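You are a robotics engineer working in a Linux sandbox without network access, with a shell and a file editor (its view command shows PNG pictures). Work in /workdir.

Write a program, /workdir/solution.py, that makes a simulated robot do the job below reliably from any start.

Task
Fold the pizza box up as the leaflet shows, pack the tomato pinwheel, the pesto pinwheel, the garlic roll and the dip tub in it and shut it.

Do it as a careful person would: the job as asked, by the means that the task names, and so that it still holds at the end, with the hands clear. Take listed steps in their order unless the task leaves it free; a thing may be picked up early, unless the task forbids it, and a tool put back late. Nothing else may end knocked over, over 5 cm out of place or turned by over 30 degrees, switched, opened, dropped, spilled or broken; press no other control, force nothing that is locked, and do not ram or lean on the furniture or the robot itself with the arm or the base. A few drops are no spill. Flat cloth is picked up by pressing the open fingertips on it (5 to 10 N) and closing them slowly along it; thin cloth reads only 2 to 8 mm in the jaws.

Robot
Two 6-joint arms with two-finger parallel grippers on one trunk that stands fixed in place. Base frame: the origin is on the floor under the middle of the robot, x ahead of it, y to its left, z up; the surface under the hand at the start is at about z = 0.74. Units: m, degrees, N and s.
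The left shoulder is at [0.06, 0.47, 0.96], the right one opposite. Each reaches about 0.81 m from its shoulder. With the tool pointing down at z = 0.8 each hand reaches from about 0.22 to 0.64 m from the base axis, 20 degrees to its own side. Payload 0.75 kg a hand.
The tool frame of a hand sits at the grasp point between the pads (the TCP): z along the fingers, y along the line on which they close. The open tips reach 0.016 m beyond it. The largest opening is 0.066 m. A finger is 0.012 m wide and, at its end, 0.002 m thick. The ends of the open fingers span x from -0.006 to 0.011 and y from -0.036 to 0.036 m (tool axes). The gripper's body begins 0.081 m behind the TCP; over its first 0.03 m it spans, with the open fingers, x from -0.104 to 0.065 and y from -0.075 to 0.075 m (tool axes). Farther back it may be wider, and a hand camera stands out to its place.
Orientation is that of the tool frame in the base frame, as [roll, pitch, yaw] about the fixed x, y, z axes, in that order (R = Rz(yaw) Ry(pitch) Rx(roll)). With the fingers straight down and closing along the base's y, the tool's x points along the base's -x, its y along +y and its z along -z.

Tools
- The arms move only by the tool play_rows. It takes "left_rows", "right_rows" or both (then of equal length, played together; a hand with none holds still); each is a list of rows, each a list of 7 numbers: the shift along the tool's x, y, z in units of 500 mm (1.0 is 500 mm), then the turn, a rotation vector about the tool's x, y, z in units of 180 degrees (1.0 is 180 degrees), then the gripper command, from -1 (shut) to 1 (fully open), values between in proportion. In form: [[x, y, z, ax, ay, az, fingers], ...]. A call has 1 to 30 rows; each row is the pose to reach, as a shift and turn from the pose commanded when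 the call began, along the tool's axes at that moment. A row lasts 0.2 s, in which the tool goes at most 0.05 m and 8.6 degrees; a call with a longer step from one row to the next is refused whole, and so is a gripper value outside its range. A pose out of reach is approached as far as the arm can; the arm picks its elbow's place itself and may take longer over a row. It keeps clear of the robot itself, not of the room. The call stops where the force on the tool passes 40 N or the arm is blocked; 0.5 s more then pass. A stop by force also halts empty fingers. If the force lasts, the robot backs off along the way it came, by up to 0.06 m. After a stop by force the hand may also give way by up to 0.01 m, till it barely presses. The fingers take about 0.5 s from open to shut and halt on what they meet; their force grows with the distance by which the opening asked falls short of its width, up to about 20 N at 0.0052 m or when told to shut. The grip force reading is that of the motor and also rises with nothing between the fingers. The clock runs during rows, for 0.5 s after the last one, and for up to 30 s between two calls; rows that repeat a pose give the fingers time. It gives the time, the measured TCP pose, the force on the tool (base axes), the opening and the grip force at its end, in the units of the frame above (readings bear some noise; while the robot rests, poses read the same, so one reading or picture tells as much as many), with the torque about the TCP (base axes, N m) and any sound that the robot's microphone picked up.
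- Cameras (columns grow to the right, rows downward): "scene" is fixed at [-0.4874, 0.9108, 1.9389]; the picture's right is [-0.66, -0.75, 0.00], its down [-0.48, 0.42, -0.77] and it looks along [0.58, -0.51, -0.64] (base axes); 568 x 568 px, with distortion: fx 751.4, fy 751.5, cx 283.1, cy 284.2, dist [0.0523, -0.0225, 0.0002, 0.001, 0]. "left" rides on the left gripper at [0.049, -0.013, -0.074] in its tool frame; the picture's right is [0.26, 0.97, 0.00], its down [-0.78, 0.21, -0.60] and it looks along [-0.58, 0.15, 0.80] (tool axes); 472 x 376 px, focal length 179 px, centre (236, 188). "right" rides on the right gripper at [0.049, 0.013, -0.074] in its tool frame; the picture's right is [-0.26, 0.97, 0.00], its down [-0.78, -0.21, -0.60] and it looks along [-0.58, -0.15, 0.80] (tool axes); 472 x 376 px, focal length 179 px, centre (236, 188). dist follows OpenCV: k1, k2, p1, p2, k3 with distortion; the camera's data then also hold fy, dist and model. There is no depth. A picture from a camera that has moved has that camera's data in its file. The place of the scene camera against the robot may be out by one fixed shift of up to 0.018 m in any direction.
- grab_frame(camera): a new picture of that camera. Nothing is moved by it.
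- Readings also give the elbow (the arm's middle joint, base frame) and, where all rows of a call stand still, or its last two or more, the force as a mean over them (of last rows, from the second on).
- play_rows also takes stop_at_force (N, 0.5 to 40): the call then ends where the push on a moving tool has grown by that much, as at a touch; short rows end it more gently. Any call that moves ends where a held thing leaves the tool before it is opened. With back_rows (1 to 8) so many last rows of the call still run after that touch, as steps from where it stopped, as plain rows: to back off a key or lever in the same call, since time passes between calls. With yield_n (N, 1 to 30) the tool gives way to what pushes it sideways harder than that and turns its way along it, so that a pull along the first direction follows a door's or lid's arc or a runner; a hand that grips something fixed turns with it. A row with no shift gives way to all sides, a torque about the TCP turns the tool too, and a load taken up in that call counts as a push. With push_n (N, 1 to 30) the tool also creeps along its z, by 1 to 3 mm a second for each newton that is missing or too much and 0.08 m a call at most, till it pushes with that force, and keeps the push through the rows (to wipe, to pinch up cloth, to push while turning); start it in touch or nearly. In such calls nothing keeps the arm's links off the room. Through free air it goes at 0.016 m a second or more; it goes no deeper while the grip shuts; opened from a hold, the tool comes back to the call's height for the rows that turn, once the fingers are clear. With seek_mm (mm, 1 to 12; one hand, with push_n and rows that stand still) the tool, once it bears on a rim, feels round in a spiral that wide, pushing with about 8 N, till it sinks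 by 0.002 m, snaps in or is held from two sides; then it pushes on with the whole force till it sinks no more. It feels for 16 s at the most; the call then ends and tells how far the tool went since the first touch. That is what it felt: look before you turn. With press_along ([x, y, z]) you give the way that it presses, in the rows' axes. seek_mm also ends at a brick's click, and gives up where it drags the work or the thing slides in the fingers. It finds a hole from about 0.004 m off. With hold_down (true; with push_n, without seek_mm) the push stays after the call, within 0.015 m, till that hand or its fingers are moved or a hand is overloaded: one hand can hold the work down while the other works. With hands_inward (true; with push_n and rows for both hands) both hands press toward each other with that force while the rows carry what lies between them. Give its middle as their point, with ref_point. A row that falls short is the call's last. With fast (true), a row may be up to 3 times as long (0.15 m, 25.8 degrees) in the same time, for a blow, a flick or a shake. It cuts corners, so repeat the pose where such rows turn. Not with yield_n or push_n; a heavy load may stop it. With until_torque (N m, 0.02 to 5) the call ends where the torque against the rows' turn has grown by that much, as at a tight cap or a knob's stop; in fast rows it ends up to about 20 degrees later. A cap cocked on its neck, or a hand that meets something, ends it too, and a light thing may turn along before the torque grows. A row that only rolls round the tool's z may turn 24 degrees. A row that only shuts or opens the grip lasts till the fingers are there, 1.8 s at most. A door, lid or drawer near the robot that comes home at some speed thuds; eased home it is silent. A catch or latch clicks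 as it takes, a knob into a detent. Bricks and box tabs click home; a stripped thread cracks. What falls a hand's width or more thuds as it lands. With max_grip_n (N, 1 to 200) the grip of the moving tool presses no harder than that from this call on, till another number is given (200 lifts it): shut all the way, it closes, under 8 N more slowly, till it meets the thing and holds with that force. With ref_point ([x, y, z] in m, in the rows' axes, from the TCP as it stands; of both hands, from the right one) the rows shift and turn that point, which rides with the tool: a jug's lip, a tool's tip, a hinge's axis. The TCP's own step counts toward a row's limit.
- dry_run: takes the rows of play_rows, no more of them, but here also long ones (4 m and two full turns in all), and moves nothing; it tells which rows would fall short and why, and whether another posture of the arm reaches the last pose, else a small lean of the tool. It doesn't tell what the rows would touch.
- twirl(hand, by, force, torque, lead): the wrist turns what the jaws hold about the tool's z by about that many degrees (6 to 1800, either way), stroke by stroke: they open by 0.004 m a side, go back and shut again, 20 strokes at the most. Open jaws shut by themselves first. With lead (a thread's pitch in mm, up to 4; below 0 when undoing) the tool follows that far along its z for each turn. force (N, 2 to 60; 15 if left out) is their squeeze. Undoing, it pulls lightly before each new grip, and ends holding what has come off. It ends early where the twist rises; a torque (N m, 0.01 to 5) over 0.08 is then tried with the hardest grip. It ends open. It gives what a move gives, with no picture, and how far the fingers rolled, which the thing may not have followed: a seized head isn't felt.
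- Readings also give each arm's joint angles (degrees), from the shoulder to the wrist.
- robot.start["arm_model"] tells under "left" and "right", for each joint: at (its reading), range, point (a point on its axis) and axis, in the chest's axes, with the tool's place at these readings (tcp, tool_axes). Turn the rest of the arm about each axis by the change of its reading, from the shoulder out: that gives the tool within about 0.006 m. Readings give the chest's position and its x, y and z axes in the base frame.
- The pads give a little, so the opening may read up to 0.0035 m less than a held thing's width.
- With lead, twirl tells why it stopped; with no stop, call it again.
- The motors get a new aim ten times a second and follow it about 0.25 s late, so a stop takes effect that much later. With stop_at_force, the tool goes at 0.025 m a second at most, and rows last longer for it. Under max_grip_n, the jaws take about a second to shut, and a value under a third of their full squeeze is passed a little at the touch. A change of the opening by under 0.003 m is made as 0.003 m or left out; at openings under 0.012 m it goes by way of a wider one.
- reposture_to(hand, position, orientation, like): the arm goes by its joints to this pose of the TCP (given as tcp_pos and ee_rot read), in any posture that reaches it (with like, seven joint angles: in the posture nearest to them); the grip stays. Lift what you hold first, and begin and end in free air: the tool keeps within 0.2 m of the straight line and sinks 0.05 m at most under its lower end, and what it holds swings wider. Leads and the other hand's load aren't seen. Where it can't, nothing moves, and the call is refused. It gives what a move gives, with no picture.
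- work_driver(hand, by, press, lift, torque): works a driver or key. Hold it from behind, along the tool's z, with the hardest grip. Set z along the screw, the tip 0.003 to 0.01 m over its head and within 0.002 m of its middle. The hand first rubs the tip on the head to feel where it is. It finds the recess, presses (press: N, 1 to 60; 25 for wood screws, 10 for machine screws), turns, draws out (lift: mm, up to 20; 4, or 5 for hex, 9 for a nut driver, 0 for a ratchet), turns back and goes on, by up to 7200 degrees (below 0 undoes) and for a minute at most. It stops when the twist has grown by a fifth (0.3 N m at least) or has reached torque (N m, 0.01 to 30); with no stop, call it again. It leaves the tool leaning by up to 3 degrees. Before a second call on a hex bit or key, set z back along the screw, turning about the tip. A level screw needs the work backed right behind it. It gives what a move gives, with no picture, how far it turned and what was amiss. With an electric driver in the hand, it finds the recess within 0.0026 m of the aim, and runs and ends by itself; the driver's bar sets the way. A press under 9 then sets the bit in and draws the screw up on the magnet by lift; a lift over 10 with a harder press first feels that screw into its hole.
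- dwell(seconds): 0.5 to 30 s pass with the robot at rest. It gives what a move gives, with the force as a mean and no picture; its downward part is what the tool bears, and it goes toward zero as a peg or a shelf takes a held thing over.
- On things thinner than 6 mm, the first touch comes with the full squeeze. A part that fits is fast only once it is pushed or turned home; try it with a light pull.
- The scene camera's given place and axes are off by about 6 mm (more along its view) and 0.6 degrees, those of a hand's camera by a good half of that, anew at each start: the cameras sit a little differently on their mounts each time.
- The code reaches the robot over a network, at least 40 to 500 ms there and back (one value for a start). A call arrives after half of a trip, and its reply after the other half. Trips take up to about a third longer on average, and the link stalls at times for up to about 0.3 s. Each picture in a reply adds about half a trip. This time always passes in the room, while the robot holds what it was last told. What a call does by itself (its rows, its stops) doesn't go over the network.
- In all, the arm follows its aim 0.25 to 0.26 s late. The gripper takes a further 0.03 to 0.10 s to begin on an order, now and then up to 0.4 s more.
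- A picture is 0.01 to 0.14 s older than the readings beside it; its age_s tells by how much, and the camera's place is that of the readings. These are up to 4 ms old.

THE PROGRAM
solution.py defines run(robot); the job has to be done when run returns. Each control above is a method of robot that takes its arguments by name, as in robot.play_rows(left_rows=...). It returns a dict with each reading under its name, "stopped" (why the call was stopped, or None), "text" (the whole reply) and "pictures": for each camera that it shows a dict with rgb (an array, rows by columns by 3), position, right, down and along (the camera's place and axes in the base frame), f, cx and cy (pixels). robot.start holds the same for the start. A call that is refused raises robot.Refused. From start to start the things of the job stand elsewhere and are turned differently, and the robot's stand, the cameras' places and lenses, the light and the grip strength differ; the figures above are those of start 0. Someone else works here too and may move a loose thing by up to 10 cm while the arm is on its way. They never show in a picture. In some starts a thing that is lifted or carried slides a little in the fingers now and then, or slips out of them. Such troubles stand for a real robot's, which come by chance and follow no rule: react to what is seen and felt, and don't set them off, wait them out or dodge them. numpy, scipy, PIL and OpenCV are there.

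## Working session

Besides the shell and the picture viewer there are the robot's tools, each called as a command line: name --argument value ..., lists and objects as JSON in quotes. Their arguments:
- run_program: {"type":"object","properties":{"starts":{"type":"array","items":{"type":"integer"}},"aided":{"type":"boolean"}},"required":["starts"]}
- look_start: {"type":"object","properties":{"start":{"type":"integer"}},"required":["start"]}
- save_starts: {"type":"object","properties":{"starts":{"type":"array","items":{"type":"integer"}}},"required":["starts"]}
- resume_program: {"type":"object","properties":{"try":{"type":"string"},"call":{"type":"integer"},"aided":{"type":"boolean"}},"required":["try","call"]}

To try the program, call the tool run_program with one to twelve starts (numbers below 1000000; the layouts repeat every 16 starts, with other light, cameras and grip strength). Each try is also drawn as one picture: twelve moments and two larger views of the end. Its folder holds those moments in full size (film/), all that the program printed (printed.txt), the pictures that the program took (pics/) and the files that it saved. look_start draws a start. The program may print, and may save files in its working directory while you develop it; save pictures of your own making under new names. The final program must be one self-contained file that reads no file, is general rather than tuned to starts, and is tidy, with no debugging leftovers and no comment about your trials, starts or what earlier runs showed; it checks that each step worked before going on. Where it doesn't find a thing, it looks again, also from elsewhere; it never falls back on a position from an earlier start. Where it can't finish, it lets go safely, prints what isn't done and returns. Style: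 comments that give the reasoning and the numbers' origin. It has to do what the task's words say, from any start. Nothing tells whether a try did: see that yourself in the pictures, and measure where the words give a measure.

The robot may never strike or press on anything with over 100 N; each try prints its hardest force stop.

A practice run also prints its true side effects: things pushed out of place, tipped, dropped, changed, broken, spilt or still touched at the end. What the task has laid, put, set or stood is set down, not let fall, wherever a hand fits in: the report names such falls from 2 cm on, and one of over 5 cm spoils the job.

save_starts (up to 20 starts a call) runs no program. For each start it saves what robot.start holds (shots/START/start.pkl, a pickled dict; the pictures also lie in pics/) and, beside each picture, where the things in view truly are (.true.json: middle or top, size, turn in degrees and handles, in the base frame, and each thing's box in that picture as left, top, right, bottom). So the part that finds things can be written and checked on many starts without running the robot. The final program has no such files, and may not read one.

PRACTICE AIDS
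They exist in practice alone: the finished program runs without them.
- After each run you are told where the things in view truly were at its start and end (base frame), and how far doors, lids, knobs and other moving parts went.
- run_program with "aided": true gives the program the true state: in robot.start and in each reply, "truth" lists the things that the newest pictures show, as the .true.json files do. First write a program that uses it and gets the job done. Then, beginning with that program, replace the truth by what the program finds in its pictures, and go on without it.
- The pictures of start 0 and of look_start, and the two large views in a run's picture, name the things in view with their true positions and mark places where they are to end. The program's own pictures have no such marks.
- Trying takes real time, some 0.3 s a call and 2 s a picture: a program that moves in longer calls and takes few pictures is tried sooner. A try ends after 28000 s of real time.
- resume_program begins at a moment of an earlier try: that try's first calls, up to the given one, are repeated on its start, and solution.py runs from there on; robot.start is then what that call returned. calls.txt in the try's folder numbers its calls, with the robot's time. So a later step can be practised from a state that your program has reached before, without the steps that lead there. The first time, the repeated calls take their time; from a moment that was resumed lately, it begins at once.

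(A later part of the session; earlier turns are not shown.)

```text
truly, at the start (base frame, m): pizza box middle [0.477, -0.007, 0.741], turned -158.0 degrees; tomato pinwheel middle [0.357, 0.265, 0.764], turned -60.0 degrees; pizza box inside top [0.478, -0.008, 0.743], turned -158.0 degrees; pesto pinwheel middle [0.417, 0.329, 0.764], turned 70.0 degrees; garlic roll middle [0.477, 0.265, 0.767], turned -90.0 degrees; dip tub middle [0.535, 0.33, 0.767], turned -90.0 degrees; pizza box right front ear middle [0.336, 0.057, 0.741], turned to -0.0 degrees (shut 90.0, open 0.0); pizza box right side middle [0.379, -0.047, 0.741], turned to 0.0 degrees (shut 90.0, open 0.0); pizza box front wall middle [0.435, 0.097, 0.741], turned to -0.0 degrees (shut 90.0, open 0.0); pizza box wall top middle [0.424, 0.123, 0.741], turned to -0.0 degrees (shut 90.0, open 0.0); pizza box inner wall middle [0.414, 0.149, 0.741], turned to 0.0 degrees (shut 90.0, open 0.0); pizza box right back ear middle [0.421, -0.15, 0.741], turned to 0.0 degrees (shut 90.0, open 0.0); pizza box back wall middle [0.52, -0.11, 0.741], turned to -0.0 degrees (shut 90.0, open 0.0); pizza box left front ear middle [0.534, 0.138, 0.741], turned to -0.0 degrees (shut 90.0, open 0.0); pizza box left side middle [0.576, 0.033, 0.741], turned to 0.0 degrees (shut 90.0, open 0.0); serving board middle [0.445, 0.297, 0.746], turned -90.0 degrees
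truly, at the end (base frame, m): pizza box middle [0.392, -0.021, 0.741], turned -177.0 degrees; serving board middle [0.445, 0.297, 0.746], turned -90.0 degrees; pizza box back wall middle [0.397, -0.109, 0.767], turned to 87.6 degrees (shut 90.0, open 0.0); pizza box wall top middle [0.387, 0.062, 0.792], turned to 90.1 degrees (shut 90.0, open 0.0); pizza box front wall middle [0.386, 0.065, 0.767], turned to 89.4 degrees (shut 90.0, open 0.0); pizza box lid flap middle [0.387, 0.054, 0.774], turned to 88.2 degrees (shut 90.0, open 0.0); pizza box right lid wing middle [0.318, -0.029, 0.774], turned to 97.9 degrees (shut 90.0, open 0.0); pizza box right side middle [0.31, -0.026, 0.767], turned to 89.5 degrees (shut 90.0, open 0.0); pizza box lid middle [0.392, -0.028, 0.793], turned to 91.3 degrees (shut 90.0, open 0.0)
truly, parts that move: pizza box right front ear turns from 90 (shut) to 0 (open) degrees: -0 at the start, -20.7 to 156.2 on the way, 89.6 at the end; pizza box right side turns from 90 (shut) to 0 (open) degrees: 0 at the start, -4.6 to 144.3 on the way, 89.5 at the end; pizza box front wall turns from 90 (shut) to 0 (open) degrees: -0 at the start, -0 to 90.7 on the way, 89.4 at the end; pizza box wall top turns from 90 (shut) to 0 (open) degrees: -0 at the start, -0 to 97.9 on the way, 90.1 at the end; pizza box inner wall turns from 90 (shut) to 0 (open) degrees: 0 at the start, 0 to 109.3 on the way, 89.1 at the end; pizza box right back ear turns from 90 (shut) to 0 (open) degrees: 0 at the start, -20.6 to 172 on the way, 93.9 at the end; pizza box back wall turns from 90 (shut) to 0 (open) degrees: -0 at the start, -0.9 to 90.7 on the way, 87.6 at the end; pizza box left front ear turns from 90 (shut) to 0 (open) degrees: -0 at the start, -13.2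 to 142.1 on the way, 89.6 at the end
The box is folded, packed and shut.

start 1361: the program ran to its end; ended at 982 s after 410 calls; force stops 0; side effects: none; picture: runs/119_start1361/film.png
truly, at the start (base frame, m): pizza box middle [0.445, -0.038, 0.741], turned 170.0 degrees; tomato pinwheel middle [0.37, 0.253, 0.764], turned -40.0 degrees; pizza box inside top [0.445, -0.04, 0.743], turned 170.0 degrees; pesto pinwheel middle [0.404, 0.334, 0.764], turned 90.0 degrees; garlic roll middle [0.483, 0.295, 0.767], turned -70.0 degrees; dip tub middle [0.515, 0.375, 0.767], turned -70.0 degrees; pizza box right side middle [0.341, -0.019, 0.741], turned to 0.0 degrees (shut 90.0, open 0.0); pizza box right front ear middle [0.361, 0.092, 0.741], turned to -0.0 degrees (shut 90.0, open 0.0); pizza box right back ear middle [0.321, -0.128, 0.741], turned to 0.0 degrees (shut 90.0, open 0.0); pizza box front wall middle [0.466, 0.072, 0.741], turned to -0.0 degrees (shut 90.0, open 0.0); pizza box back wall middle [0.425, -0.148, 0.741], turned to -0.0 degrees (shut 90.0, open 0.0); pizza box wall top middle [0.471, 0.1, 0.741], turned to -0.0 degrees (shut 90.0, open 0.0); pizza box inner wall middle [0.476, 0.127, 0.741], turned to 0.0 degrees (shut 90.0, open 0.0); serving board middle [0.442, 0.314, 0.746], turned -70.0 degrees; pizza box right lid wing middle [0.31, -0.239, 0.741], turned to 0.0 degrees (shut 90.0, open 0.0); pizza box left side middle [0.55, -0.058, 0.741], turned to 0.0 degrees (shut 90.0, open 0.0)
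truly, at the end (base frame, m): pizza box middle [0.395, -0.024, 0.741], turned -176.0 degrees; serving board middle [0.442, 0.314, 0.746], turned -70.0 degrees; pizza box back wall middle [0.402, -0.111, 0.767], turned to 87.8 degrees (shut 90.0, open 0.0); pizza box wall top middle [0.389, 0.059, 0.792], turned to 86.7 degrees (shut 90.0, open 0.0); pizza box front wall middle [0.389, 0.063, 0.767], turned to 89.4 degrees (shut 90.0, open 0.0); pizza box lid flap middle [0.389, 0.051, 0.773], turned to 88.0 degrees (shut 90.0, open 0.0); pizza box right lid wing middle [0.321, -0.033, 0.773], turned to 98.2 degrees (shut 90.0, open 0.0); pizza box right side middle [0.314, -0.03, 0.767], turned to 89.5 degrees (shut 90.0, open 0.0); pizza box lid middle [0.396, -0.031, 0.792], turned to 91.7 degrees (shut 90.0, open 0.0)
truly, parts that move: pizza box right side turns from 90 (shut) to 0 (open) degrees: 0 at the start, -5.2 to 143.6 on the way, 89.5 at the end; pizza box right front ear turns from 90 (shut) to 0 (open) degrees: -0 at the start, -20.1 to 156.6 on the way, 89.6 at the end; pizza box right back ear turns from 90 (shut) to 0 (open) degrees: 0 at the start, -20.1 to 172 on the way, 94.2 at the end; pizza box front wall turns from 90 (shut) to 0 (open) degrees: -0 at the start, -0 to 91.2 on the way, 89.4 at the end; pizza box back wall turns from 90 (shut) to 0 (open) degrees: -0 at the start, -1.2 to 90.7 on the way, 87.8 at the end; pizza box wall top turns from 90 (shut) to 0 (open) degrees: -0 at the start, -0 to 97.9 on the way, 86.7 at the end; pizza box inner wall turns from 90 (shut) to 0 (open) degrees: 0 at the start, 0 to 109.4 on the way, 92.5 at the end; pizza box right lid wing turns from 90 (shut) to 0 (open) degrees: 0 at the start, 0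 to 172 on the way, 98.2 at the end
The box is folded, packed and shut.

start 1362: the program ran to its end; ended at 880 s after 402 calls; force stops 0; side effects: none; picture: runs/119_start1362/film.png
truly, at the start (base frame, m): pizza box middle [0.409, -0.041, 0.741], turned -171.0 degrees; tomato pinwheel middle [0.348, 0.283, 0.764], turned -73.0 degrees; pizza box inside top [0.409, -0.042, 0.743], turned -171.0 degrees; pesto pinwheel middle [0.42, 0.333, 0.764], turned 57.0 degrees; garlic roll middle [0.465, 0.257, 0.767], turned -103.0 degrees; dip tub middle [0.536, 0.307, 0.767], turned -103.0 degrees; serving board middle [0.441, 0.295, 0.746], turned -103.0 degrees; pizza box right front ear middle [0.286, 0.053, 0.741], turned to -0.0 degrees (shut 90.0, open 0.0); pizza box right side middle [0.303, -0.058, 0.741], turned to 0.0 degrees (shut 90.0, open 0.0); pizza box front wall middle [0.391, 0.07, 0.741], turned to -0.0 degrees (shut 90.0, open 0.0); pizza box inner wall middle [0.382, 0.125, 0.741], turned to 0.0 degrees (shut 90.0, open 0.0); pizza box wall top middle [0.386, 0.098, 0.741], turned to -0.0 degrees (shut 90.0, open 0.0); pizza box right back ear middle [0.321, -0.167, 0.741], turned to 0.0 degrees (shut 90.0, open 0.0); pizza box back wall middle [0.426, -0.151, 0.741], turned to -0.0 degrees (shut 90.0, open 0.0); pizza box left front ear middle [0.496, 0.087, 0.741], turned to -0.0 degrees (shut 90.0, open 0.0); pizza box left side middle [0.514, -0.024, 0.741], turned to 0.0 degrees (shut 90.0, open 0.0)
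truly, at the end (base frame, m): pizza box middle [0.388, -0.028, 0.741], turned -175.0 degrees; serving board middle [0.441, 0.295, 0.746], turned -103.0 degrees; pizza box back wall middle [0.395, -0.115, 0.767], turned to 87.6 degrees (shut 90.0, open 0.0); pizza box wall top middle [0.381, 0.055, 0.792], turned to 89.1 degrees (shut 90.0, open 0.0); pizza box front wall middle [0.38, 0.059, 0.767], turned to 89.4 degrees (shut 90.0, open 0.0); pizza box right lid wing middle [0.314, -0.038, 0.773], turned to 96.9 degrees (shut 90.0, open 0.0); pizza box inner wall middle [0.381, 0.051, 0.767], turned to 90.1 degrees (shut 90.0, open 0.0); pizza box right side middle [0.306, -0.035, 0.767], turned to 89.4 degrees (shut 90.0, open 0.0); pizza box lid flap middle [0.381, 0.047, 0.772], turned to 87.7 degrees (shut 90.0, open 0.0); pizza box lid middle [0.388, -0.035, 0.792], turned to 91.9 degrees (shut 90.0, open 0.0)
truly, parts that move: pizza box right front ear turns from 90 (shut) to 0 (open) degrees: -0 at the start, -21.1 to 155.4 on the way, 89.6 at the end; pizza box right side turns from 90 (shut) to 0 (open) degrees: 0 at the start, -3.4 to 144.1 on the way, 89.4 at the end; pizza box front wall turns from 90 (shut) to 0 (open) degrees: -0 at the start, -0 to 90.8 on the way, 89.4 at the end; pizza box inner wall turns from 90 (shut) to 0 (open) degrees: 0 at the start, 0 to 112.5 on the way, 90.1 at the end; pizza box wall top turns from 90 (shut) to 0 (open) degrees: -0 at the start, -0 to 98.2 on the way, 89.1 at the end; pizza box right back ear turns from 90 (shut) to 0 (open) degrees: 0 at the start, -21.1 to 172 on the way, 91.3 at the end; pizza box back wall turns from 90 (shut) to 0 (open) degrees: -0 at the start, -1 to 90.6 on the way, 87.6 at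 the end; pizza box left front ear turns from 90 (shut) to 0 (open) degrees: -0 at the start, -10.2 to 148.9 on the way, 89.6 at the end
The box is folded, packed and shut.

start 1363: the program ran to its end; ended at 945 s after 415 calls; force stops 0; side effects: none; picture: runs/119_start1363/film.png
truly, at the start (base frame, m): pizza box middle [0.412, -0.002, 0.741], turned 151.0 degrees; tomato pinwheel middle [0.387, 0.252, 0.764], turned -62.0 degrees; pizza box inside top [0.411, -0.003, 0.743], turned 151.0 degrees; pesto pinwheel middle [0.449, 0.314, 0.764], turned 68.0 degrees; garlic roll middle [0.507, 0.248, 0.767], turned -92.0 degrees; dip tub middle [0.567, 0.31, 0.767], turned -92.0 degrees; pizza box right side middle [0.319, 0.051, 0.741], turned to -0.0 degrees (shut 90.0, open 0.0); pizza box right back ear middle [0.265, -0.047, 0.741], turned to 0.0 degrees (shut 90.0, open 0.0); pizza box back wall middle [0.357, -0.099, 0.741], turned to -0.0 degrees (shut 90.0, open 0.0); serving board middle [0.476, 0.281, 0.746], turned -92.0 degrees; pizza box right front ear middle [0.374, 0.149, 0.741], turned to -0.0 degrees (shut 90.0, open 0.0); pizza box right lid wing middle [0.219, -0.148, 0.741], turned to 0.0 degrees (shut 90.0, open 0.0); pizza box front wall middle [0.467, 0.096, 0.741], turned to -0.0 degrees (shut 90.0, open 0.0); pizza box lid middle [0.305, -0.192, 0.741], turned to -0.0 degrees (shut 90.0, open 0.0); pizza box wall top middle [0.48, 0.121, 0.741], turned to -0.0 degrees (shut 90.0, open 0.0); pizza box left side middle [0.505, -0.054, 0.741], turned to -0.0 degrees (shut 90.0, open 0.0)
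truly, at the end (base frame, m): pizza box middle [0.396, -0.029, 0.741], turned -175.0 degrees; serving board middle [0.476, 0.281, 0.746], turned -92.0 degrees; pizza box right back ear middle [0.35, -0.116, 0.767], turned to 89.4 degrees (shut 90.0, open 0.0); pizza box back wall middle [0.403, -0.116, 0.767], turned to 87.5 degrees (shut 90.0, open 0.0); pizza box wall top middle [0.389, 0.055, 0.792], turned to 89.1 degrees (shut 90.0, open 0.0); pizza box front wall middle [0.388, 0.058, 0.767], turned to 89.4 degrees (shut 90.0, open 0.0); pizza box right lid wing middle [0.322, -0.039, 0.772], turned to 97.8 degrees (shut 90.0, open 0.0); pizza box inner wall middle [0.389, 0.051, 0.767], turned to 90.0 degrees (shut 90.0, open 0.0); pizza box lid flap middle [0.389, 0.046, 0.771], turned to 87.2 degrees (shut 90.0, open 0.0); pizza box right side middle [0.314, -0.036, 0.767], turned to 89.4 degrees (shut 90.0, open 0.0); pizza box lid middle [0.396, -0.036, 0.792], turned to 92.4 degrees (shut 90.0, open 0.0)
truly, parts that move: pizza box right side turns from 90 (shut) to 0 (open) degrees: -0 at the start, -4.8 to 142.9 on the way, 89.4 at the end; pizza box right back ear turns from 90 (shut) to 0 (open) degrees: 0 at the start, -17.5 to 172 on the way, 89.4 at the end; pizza box back wall turns from 90 (shut) to 0 (open) degrees: -0 at the start, -0.9 to 90.6 on the way, 87.5 at the end; pizza box right front ear turns from 90 (shut) to 0 (open) degrees: -0 at the start, -17.5 to 154.7 on the way, 89.6 at the end; pizza box right lid wing turns from 90 (shut) to 0 (open) degrees: 0 at the start, 0 to 172 on the way, 97.8 at the end; pizza box front wall turns from 90 (shut) to 0 (open) degrees: -0 at the start, -0 to 90.8 on the way, 89.4 at the end; pizza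 box lid turns from 90 (shut) to 0 (open) degrees: -0 at the start, -1.6 to 92.4 on the way, 92.4 at the end; pizza box wall top turns from 90 (shut) to 0 (open) degrees: -0 at the start, -0 to 97.7 on the way, 89.1 at the end
The box is folded, packed and shut.

start 1364: the program ran to its end; ended at 893 s after 411 calls; force stops 0; side effects: none; picture: runs/119_start1364/film.png
truly, at the start (base frame, m): pizza box middle [0.476, -0.06, 0.741], turned -162.0 degrees; tomato pinwheel middle [0.427, 0.258, 0.764], turned -46.0 degrees; pizza box inside top [0.477, -0.062, 0.743], turned -162.0 degrees; pesto pinwheel middle [0.47, 0.335, 0.764], turned 84.0 degrees; garlic roll middle [0.543, 0.287, 0.767], turned -76.0 degrees; dip tub middle [0.584, 0.363, 0.767], turned -76.0 degrees; serving board middle [0.505, 0.31, 0.746], turned -76.0 degrees; pizza box right front ear middle [0.34, 0.013, 0.741], turned to -0.0 degrees (shut 90.0, open 0.0); pizza box right side middle [0.375, -0.094, 0.741], turned to 0.0 degrees (shut 90.0, open 0.0); pizza box front wall middle [0.441, 0.046, 0.741], turned to -0.0 degrees (shut 90.0, open 0.0); pizza box wall top middle [0.432, 0.073, 0.741], turned to -0.0 degrees (shut 90.0, open 0.0); pizza box inner wall middle [0.424, 0.099, 0.741], turned to 0.0 degrees (shut 90.0, open 0.0); pizza box right back ear middle [0.409, -0.199, 0.741], turned to 0.0 degrees (shut 90.0, open 0.0); pizza box back wall middle [0.511, -0.167, 0.741], turned to -0.0 degrees (shut 90.0, open 0.0); pizza box left front ear middle [0.542, 0.08, 0.741], turned to -0.0 degrees (shut 90.0, open 0.0); pizza box left side middle [0.577, -0.027, 0.741], turned to 0.0 degrees (shut 90.0, open 0.0)
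truly, at the end (base frame, m): pizza box middle [0.389, -0.027, 0.741], turned -176.0 degrees; serving board middle [0.505, 0.31, 0.746], turned -76.0 degrees; pizza box back wall middle [0.394, -0.115, 0.767], turned to 87.7 degrees (shut 90.0, open 0.0); pizza box wall top middle [0.383, 0.056, 0.792], turned to 89.4 degrees (shut 90.0, open 0.0); pizza box front wall middle [0.383, 0.059, 0.767], turned to 89.4 degrees (shut 90.0, open 0.0); pizza box lid flap middle [0.384, 0.048, 0.772], turned to 87.9 degrees (shut 90.0, open 0.0); pizza box right lid wing middle [0.314, -0.035, 0.773], turned to 97.4 degrees (shut 90.0, open 0.0); pizza box right side middle [0.307, -0.032, 0.767], turned to 89.4 degrees (shut 90.0, open 0.0); pizza box lid middle [0.389, -0.034, 0.792], turned to 91.7 degrees (shut 90.0, open 0.0)
truly, parts that move: pizza box right front ear turns from 90 (shut) to 0 (open) degrees: -0 at the start, -22.8 to 155.8 on the way, 89.6 at the end; pizza box right side turns from 90 (shut) to 0 (open) degrees: 0 at the start, -1.7 to 144.7 on the way, 89.4 at the end; pizza box front wall turns from 90 (shut) to 0 (open) degrees: -0 at the start, -0 to 90.8 on the way, 89.4 at the end; pizza box wall top turns from 90 (shut) to 0 (open) degrees: -0 at the start, -0 to 97.3 on the way, 89.4 at the end; pizza box inner wall turns from 90 (shut) to 0 (open) degrees: 0 at the start, 0 to 112.8 on the way, 89.8 at the end; pizza box right back ear turns from 90 (shut) to 0 (open) degrees: 0 at the start, -22.8 to 172 on the way, 92.4 at the end; pizza box back wall turns from 90 (shut) to 0 (open) degrees: -0 at the start, -1 to 90.6 on the way, 87.7 at the end; pizza box left front ear turns from 90 (shut) to 0 (open) degrees: -0 at the start, -10.2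 to 145.4 on the way, 89.6 at the end
The box is folded, packed and shut.

start 1365: the program ran to its end; ended at 901 s after 402 calls; force stops 0; side effects: none; picture: runs/119_start1365/film.png
truly, at the start (base frame, m): pizza box middle [0.449, -0.02, 0.741], turned -170.0 degrees; tomato pinwheel middle [0.366, 0.259, 0.764], turned -57.0 degrees; pizza box inside top [0.449, -0.022, 0.743], turned -170.0 degrees; pesto pinwheel middle [0.423, 0.325, 0.764], turned 73.0 degrees; garlic roll middle [0.486, 0.264, 0.767], turned -87.0 degrees; dip tub middle [0.541, 0.331, 0.767], turned -87.0 degrees; serving board middle [0.453, 0.295, 0.746], turned -87.0 degrees; pizza box right side middle [0.344, -0.039, 0.741], turned to 0.0 degrees (shut 90.0, open 0.0); pizza box right front ear middle [0.324, 0.071, 0.741], turned to -0.0 degrees (shut 90.0, open 0.0); pizza box right back ear middle [0.364, -0.149, 0.741], turned to 0.0 degrees (shut 90.0, open 0.0); pizza box front wall middle [0.429, 0.09, 0.741], turned to -0.0 degrees (shut 90.0, open 0.0); pizza box inner wall middle [0.419, 0.145, 0.741], turned to 0.0 degrees (shut 90.0, open 0.0); pizza box wall top middle [0.424, 0.118, 0.741], turned to -0.0 degrees (shut 90.0, open 0.0); pizza box back wall middle [0.469, -0.13, 0.741], turned to -0.0 degrees (shut 90.0, open 0.0); pizza box left front ear middle [0.534, 0.109, 0.741], turned to -0.0 degrees (shut 90.0, open 0.0); pizza box right lid wing middle [0.393, -0.255, 0.741], turned to 0.0 degrees (shut 90.0, open 0.0)
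truly, at the end (base frame, m): pizza box middle [0.392, -0.029, 0.741], turned -176.0 degrees; serving board middle [0.453, 0.295, 0.746], turned -87.0 degrees; pizza box back wall middle [0.399, -0.116, 0.767], turned to 87.8 degrees (shut 90.0, open 0.0); pizza box wall top middle [0.386, 0.055, 0.792], turned to 88.5 degrees (shut 90.0, open 0.0); pizza box front wall middle [0.386, 0.058, 0.767], turned to 89.4 degrees (shut 90.0, open 0.0); pizza box right lid wing middle [0.318, -0.038, 0.771], turned to 97.7 degrees (shut 90.0, open 0.0); pizza box inner wall middle [0.386, 0.051, 0.767], turned to 90.7 degrees (shut 90.0, open 0.0); pizza box right side middle [0.311, -0.035, 0.767], turned to 89.5 degrees (shut 90.0, open 0.0); pizza box lid middle [0.393, -0.035, 0.791], turned to 92.8 degrees (shut 90.0, open 0.0)
truly, parts that move: pizza box right side turns from 90 (shut) to 0 (open) degrees: 0 at the start, -4.4 to 141 on the way, 89.5 at the end; pizza box right front ear turns from 90 (shut) to 0 (open) degrees: -0 at the start, -13.4 to 156.5 on the way, 89.6 at the end; pizza box right back ear turns from 90 (shut) to 0 (open) degrees: 0 at the start, -13.3 to 172 on the way, 92.2 at the end; pizza box front wall turns from 90 (shut) to 0 (open) degrees: -0 at the start, -0 to 91 on the way, 89.4 at the end; pizza box inner wall turns from 90 (shut) to 0 (open) degrees: 0 at the start, 0 to 113.4 on the way, 90.7 at the end; pizza box wall top turns from 90 (shut) to 0 (open) degrees: -0 at the start, -0 to 98.2 on the way, 88.5 at the end; pizza box back wall turns from 90 (shut) to 0 (open) degrees: -0 at the start, -1.9 to 90.6 on the way, 87.8 at the end; pizza box left front ear turns from 90 (shut) to 0 (open) degrees: -0 at the start, -14.9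 to 149.7 on the way, 89.6 at the end
The box is folded, packed and shut.

start 1366: the program ran to its end; ended at 917 s after 413 calls; force stops 0; side effects: none; picture: runs/119_start1366/film.png
truly, at the start (base frame, m): pizza box middle [0.475, -0.066, 0.741], turned -164.0 degrees; tomato pinwheel middle [0.419, 0.239, 0.764], turned -63.0 degrees; pizza box inside top [0.476, -0.068, 0.743], turned -164.0 degrees; pesto pinwheel middle [0.482, 0.299, 0.764], turned 67.0 degrees; garlic roll middle [0.539, 0.232, 0.767], turned -93.0 degrees; dip tub middle [0.6, 0.293, 0.767], turned -93.0 degrees; pizza box right front ear middle [0.341, 0.012, 0.741], turned to -0.0 degrees (shut 90.0, open 0.0); pizza box right side middle [0.373, -0.096, 0.741], turned to 0.0 degrees (shut 90.0, open 0.0); serving board middle [0.508, 0.266, 0.746], turned -93.0 degrees; pizza box front wall middle [0.444, 0.041, 0.741], turned to -0.0 degrees (shut 90.0, open 0.0); pizza box wall top middle [0.436, 0.069, 0.741], turned to -0.0 degrees (shut 90.0, open 0.0); pizza box inner wall middle [0.428, 0.095, 0.741], turned to 0.0 degrees (shut 90.0, open 0.0); pizza box right back ear middle [0.404, -0.203, 0.741], turned to 0.0 degrees (shut 90.0, open 0.0); pizza box back wall middle [0.506, -0.173, 0.741], turned to -0.0 degrees (shut 90.0, open 0.0); pizza box left front ear middle [0.546, 0.072, 0.741], turned to -0.0 degrees (shut 90.0, open 0.0); pizza box left side middle [0.578, -0.036, 0.741], turned to 0.0 degrees (shut 90.0, open 0.0)
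truly, at the end (base frame, m): pizza box middle [0.393, -0.031, 0.741], turned -176.0 degrees; serving board middle [0.508, 0.266, 0.746], turned -93.0 degrees; pizza box back wall middle [0.398, -0.118, 0.767], turned to 87.6 degrees (shut 90.0, open 0.0); pizza box wall top middle [0.388, 0.053, 0.792], turned to 89.3 degrees (shut 90.0, open 0.0); pizza box right front ear middle [0.335, 0.049, 0.767], turned to 89.6 degrees (shut 90.0, open 0.0); pizza box front wall middle [0.388, 0.056, 0.767], turned to 89.4 degrees (shut 90.0, open 0.0); pizza box right lid wing middle [0.319, -0.039, 0.774], turned to 97.3 degrees (shut 90.0, open 0.0); pizza box inner wall middle [0.388, 0.049, 0.767], turned to 89.9 degrees (shut 90.0, open 0.0); pizza box lid flap middle [0.388, 0.044, 0.774], turned to 88.4 degrees (shut 90.0, open 0.0); pizza box right side middle [0.311, -0.036, 0.767], turned to 89.4 degrees (shut 90.0, open 0.0); pizza box lid middle [0.393, -0.038, 0.793], turned to 91.1 degrees (shut 90.0, open 0.0)
truly, parts that move: pizza box right front ear turns from 90 (shut) to 0 (open) degrees: -0 at the start, -17.7 to 153.2 on the way, 89.6 at the end; pizza box right side turns from 90 (shut) to 0 (open) degrees: 0 at the start, -1.6 to 142.8 on the way, 89.4 at the end; pizza box front wall turns from 90 (shut) to 0 (open) degrees: -0 at the start, -0 to 90.7 on the way, 89.4 at the end; pizza box wall top turns from 90 (shut) to 0 (open) degrees: -0 at the start, -0 to 98.1 on the way, 89.3 at the end; pizza box inner wall turns from 90 (shut) to 0 (open) degrees: 0 at the start, 0 to 110.6 on the way, 89.9 at the end; pizza box right back ear turns from 90 (shut) to 0 (open) degrees: 0 at the start, -17.7 to 172 on the way, 91.9 at the end; pizza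 box back wall turns from 90 (shut) to 0 (open) degrees: -0 at the start, -1 to 90.6 on the way, 87.6 at the end; pizza box left front ear turns from 90 (shut) to 0 (open) degrees: -0 at the start, -9.9 to 141.9 on the way, 89.6 at the end
The box is folded, packed and shut.

start 1367: the program ran to its end; ended at 980 s after 412 calls; force stops 0; side effects: none; picture: runs/119_start1367/film.png
truly, at the start (base frame, m): pizza box middle [0.43, -0.008, 0.741], turned 141.0 degrees; tomato pinwheel middle [0.336, 0.286, 0.764], turned -58.0 degrees; pizza box inside top [0.429, -0.01, 0.743], turned 141.0 degrees; pesto pinwheel middle [0.394, 0.352, 0.764], turned 72.0 degrees; garlic roll middle [0.456, 0.29, 0.767], turned -88.0 degrees; dip tub middle [0.512, 0.356, 0.767], turned -88.0 degrees; pizza box right back ear middle [0.277, -0.027, 0.741], turned to 0.0 degrees (shut 90.0, open 0.0); pizza box right side middle [0.348, 0.059, 0.741], turned to 0.0 degrees (shut 90.0, open 0.0); serving board middle [0.423, 0.321, 0.746], turned -88.0 degrees; pizza box back wall middle [0.359, -0.095, 0.741], turned to -0.0 degrees (shut 90.0, open 0.0); pizza box right lid wing middle [0.215, -0.119, 0.741], turned to 0.0 degrees (shut 90.0, open 0.0); pizza box right front ear middle [0.419, 0.146, 0.741], turned to -0.0 degrees (shut 90.0, open 0.0); pizza box lid middle [0.292, -0.177, 0.741], turned to -0.0 degrees (shut 90.0, open 0.0); pizza box front wall middle [0.501, 0.078, 0.741], turned to -0.0 degrees (shut 90.0, open 0.0); pizza box wall top middle [0.519, 0.1, 0.741], turned to -0.0 degrees (shut 90.0, open 0.0); pizza box left back ear middle [0.442, -0.162, 0.741], turned to 0.0 degrees (shut 90.0, open 0.0)
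truly, at the end (base frame, m): pizza box middle [0.393, -0.023, 0.741], turned -175.0 degrees; serving board middle [0.423, 0.321, 0.746], turned -88.0 degrees; pizza box back wall middle [0.401, -0.11, 0.767], turned to 87.6 degrees (shut 90.0, open 0.0); pizza box wall top middle [0.386, 0.061, 0.792], turned to 89.4 degrees (shut 90.0, open 0.0); pizza box front wall middle [0.386, 0.064, 0.767], turned to 89.4 degrees (shut 90.0, open 0.0); pizza box lid flap middle [0.387, 0.052, 0.774], turned to 88.2 degrees (shut 90.0, open 0.0); pizza box right lid wing middle [0.32, -0.032, 0.774], turned to 98.1 degrees (shut 90.0, open 0.0); pizza box right side middle [0.312, -0.03, 0.767], turned to 89.4 degrees (shut 90.0, open 0.0); pizza box lid middle [0.394, -0.03, 0.793], turned to 91.3 degrees (shut 90.0, open 0.0)
truly, parts that move: pizza box right back ear turns from 90 (shut) to 0 (open) degrees: 0 at the start, -16.6 to 172 on the way, 91.1 at the end; pizza box right side turns from 90 (shut) to 0 (open) degrees: 0 at the start, -4 to 142.6 on the way, 89.4 at the end; pizza box back wall turns from 90 (shut) to 0 (open) degrees: -0 at the start, -0.8 to 90.6 on the way, 87.6 at the end; pizza box right lid wing turns from 90 (shut) to 0 (open) degrees: 0 at the start, 0 to 172 on the way, 98.1 at the end; pizza box right front ear turns from 90 (shut) to 0 (open) degrees: -0 at the start, -16.7 to 155.8 on the way, 89.6 at the end; pizza box lid turns from 90 (shut) to 0 (open) degrees: -0 at the start, -2.3 to 91.3 on the way, 91.3 at the end; pizza box front wall turns from 90 (shut) to 0 (open) degrees: -0 at the start, -0 to 91 on the way, 89.4 at the end; pizza box wall top turns from 90 (shut) to 0 (open) degrees: -0 at the start, -0 to 97.9 on the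 way, 89.4 at the end
The box is folded, packed and shut.

start 1368: the program ran to its end; ended at 869 s after 426 calls; force stops 0; side effects: none; picture: runs/119_start1368/film.png
truly, at the start (base frame, m): pizza box middle [0.45, -0.045, 0.741], turned 150.0 degrees; tomato pinwheel middle [0.393, 0.277, 0.764], turned -64.0 degrees; pizza box inside top [0.449, -0.047, 0.743], turned 150.0 degrees; pesto pinwheel middle [0.457, 0.337, 0.764], turned 66.0 degrees; garlic roll middle [0.513, 0.269, 0.767], turned -94.0 degrees; dip tub middle [0.575, 0.329, 0.767], turned -94.0 degrees; pizza box right side middle [0.358, 0.009, 0.741], turned to 0.0 degrees (shut 90.0, open 0.0); pizza box right back ear middle [0.302, -0.087, 0.741], turned to 0.0 degrees (shut 90.0, open 0.0); pizza box back wall middle [0.393, -0.142, 0.741], turned to -0.0 degrees (shut 90.0, open 0.0); pizza box right front ear middle [0.415, 0.106, 0.741], turned to -0.0 degrees (shut 90.0, open 0.0); pizza box right lid wing middle [0.255, -0.187, 0.741], turned to 0.0 degrees (shut 90.0, open 0.0); serving board middle [0.483, 0.303, 0.746], turned -94.0 degrees; pizza box lid middle [0.34, -0.233, 0.741], turned to 0.0 degrees (shut 90.0, open 0.0); pizza box front wall middle [0.507, 0.051, 0.741], turned to -0.0 degrees (shut 90.0, open 0.0); pizza box wall top middle [0.521, 0.076, 0.741], turned to -0.0 degrees (shut 90.0, open 0.0); pizza box left side middle [0.542, -0.099, 0.741], turned to -0.0 degrees (shut 90.0, open 0.0)
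truly, at the end (base frame, m): pizza box middle [0.397, -0.022, 0.741], turned -174.0 degrees; serving board middle [0.483, 0.303, 0.746], turned -94.0 degrees; pizza box right back ear middle [0.353, -0.11, 0.767], turned to 90.7 degrees (shut 90.0, open 0.0); pizza box back wall middle [0.406, -0.109, 0.767], turned to 87.7 degrees (shut 90.0, open 0.0); pizza box wall top middle [0.388, 0.061, 0.791], turned to 90.7 degrees (shut 90.0, open 0.0); pizza box front wall middle [0.388, 0.065, 0.767], turned to 89.4 degrees (shut 90.0, open 0.0); pizza box right lid wing middle [0.323, -0.034, 0.771], turned to 96.0 degrees (shut 90.0, open 0.0); pizza box inner wall middle [0.389, 0.057, 0.767], turned to 88.5 degrees (shut 90.0, open 0.0); pizza box right side middle [0.316, -0.03, 0.767], turned to 89.4 degrees (shut 90.0, open 0.0); pizza box lid middle [0.398, -0.029, 0.79], turned to 93.2 degrees (shut 90.0, open 0.0)
truly, parts that move: pizza box right side turns from 90 (shut) to 0 (open) degrees: 0 at the start, -4.1 to 142.2 on the way, 89.4 at the end; pizza box right back ear turns from 90 (shut) to 0 (open) degrees: 0 at the start, -15.3 to 172 on the way, 90.7 at the end; pizza box back wall turns from 90 (shut) to 0 (open) degrees: -0 at the start, -0.5 to 90.6 on the way, 87.7 at the end; pizza box right front ear turns from 90 (shut) to 0 (open) degrees: -0 at the start, -15.4 to 155.2 on the way, 89.6 at the end; pizza box right lid wing turns from 90 (shut) to 0 (open) degrees: 0 at the start, 0 to 172 on the way, 96 at the end; pizza box lid turns from 90 (shut) to 0 (open) degrees: 0 at the start, -2.7 to 93.2 on the way, 93.2 at the end; pizza box front wall turns from 90 (shut) to 0 (open) degrees: -0 at the start, -0 to 91.3 on the way, 89.4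 at the end; pizza box wall top turns from 90 (shut) to 0 (open) degrees: -0 at the start, -0 to 97.9 on the way, 90.7 at the end
The box is folded, packed and shut.
```

```bash
cd /workdir; python3 endm.py 119; cmp solution.py final_118.py && cmp solution.py runs/119_start1368/solution.py && echo "solution.py = tested final"; grep -n -i -E "open\(|pickle|truth|start[0-9]|\btrial|debug" solution.py
```

```text
solution.py = tested final
```

View /workdir/v/end.png

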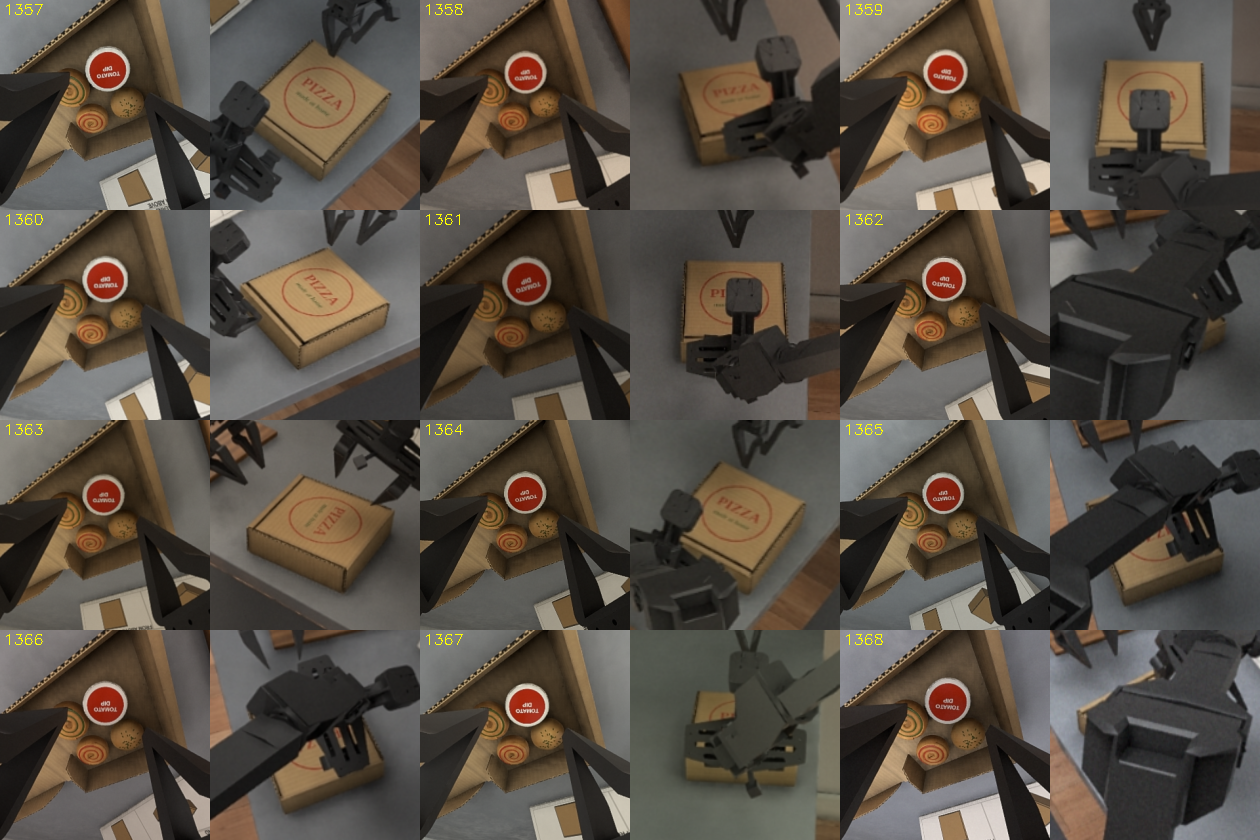

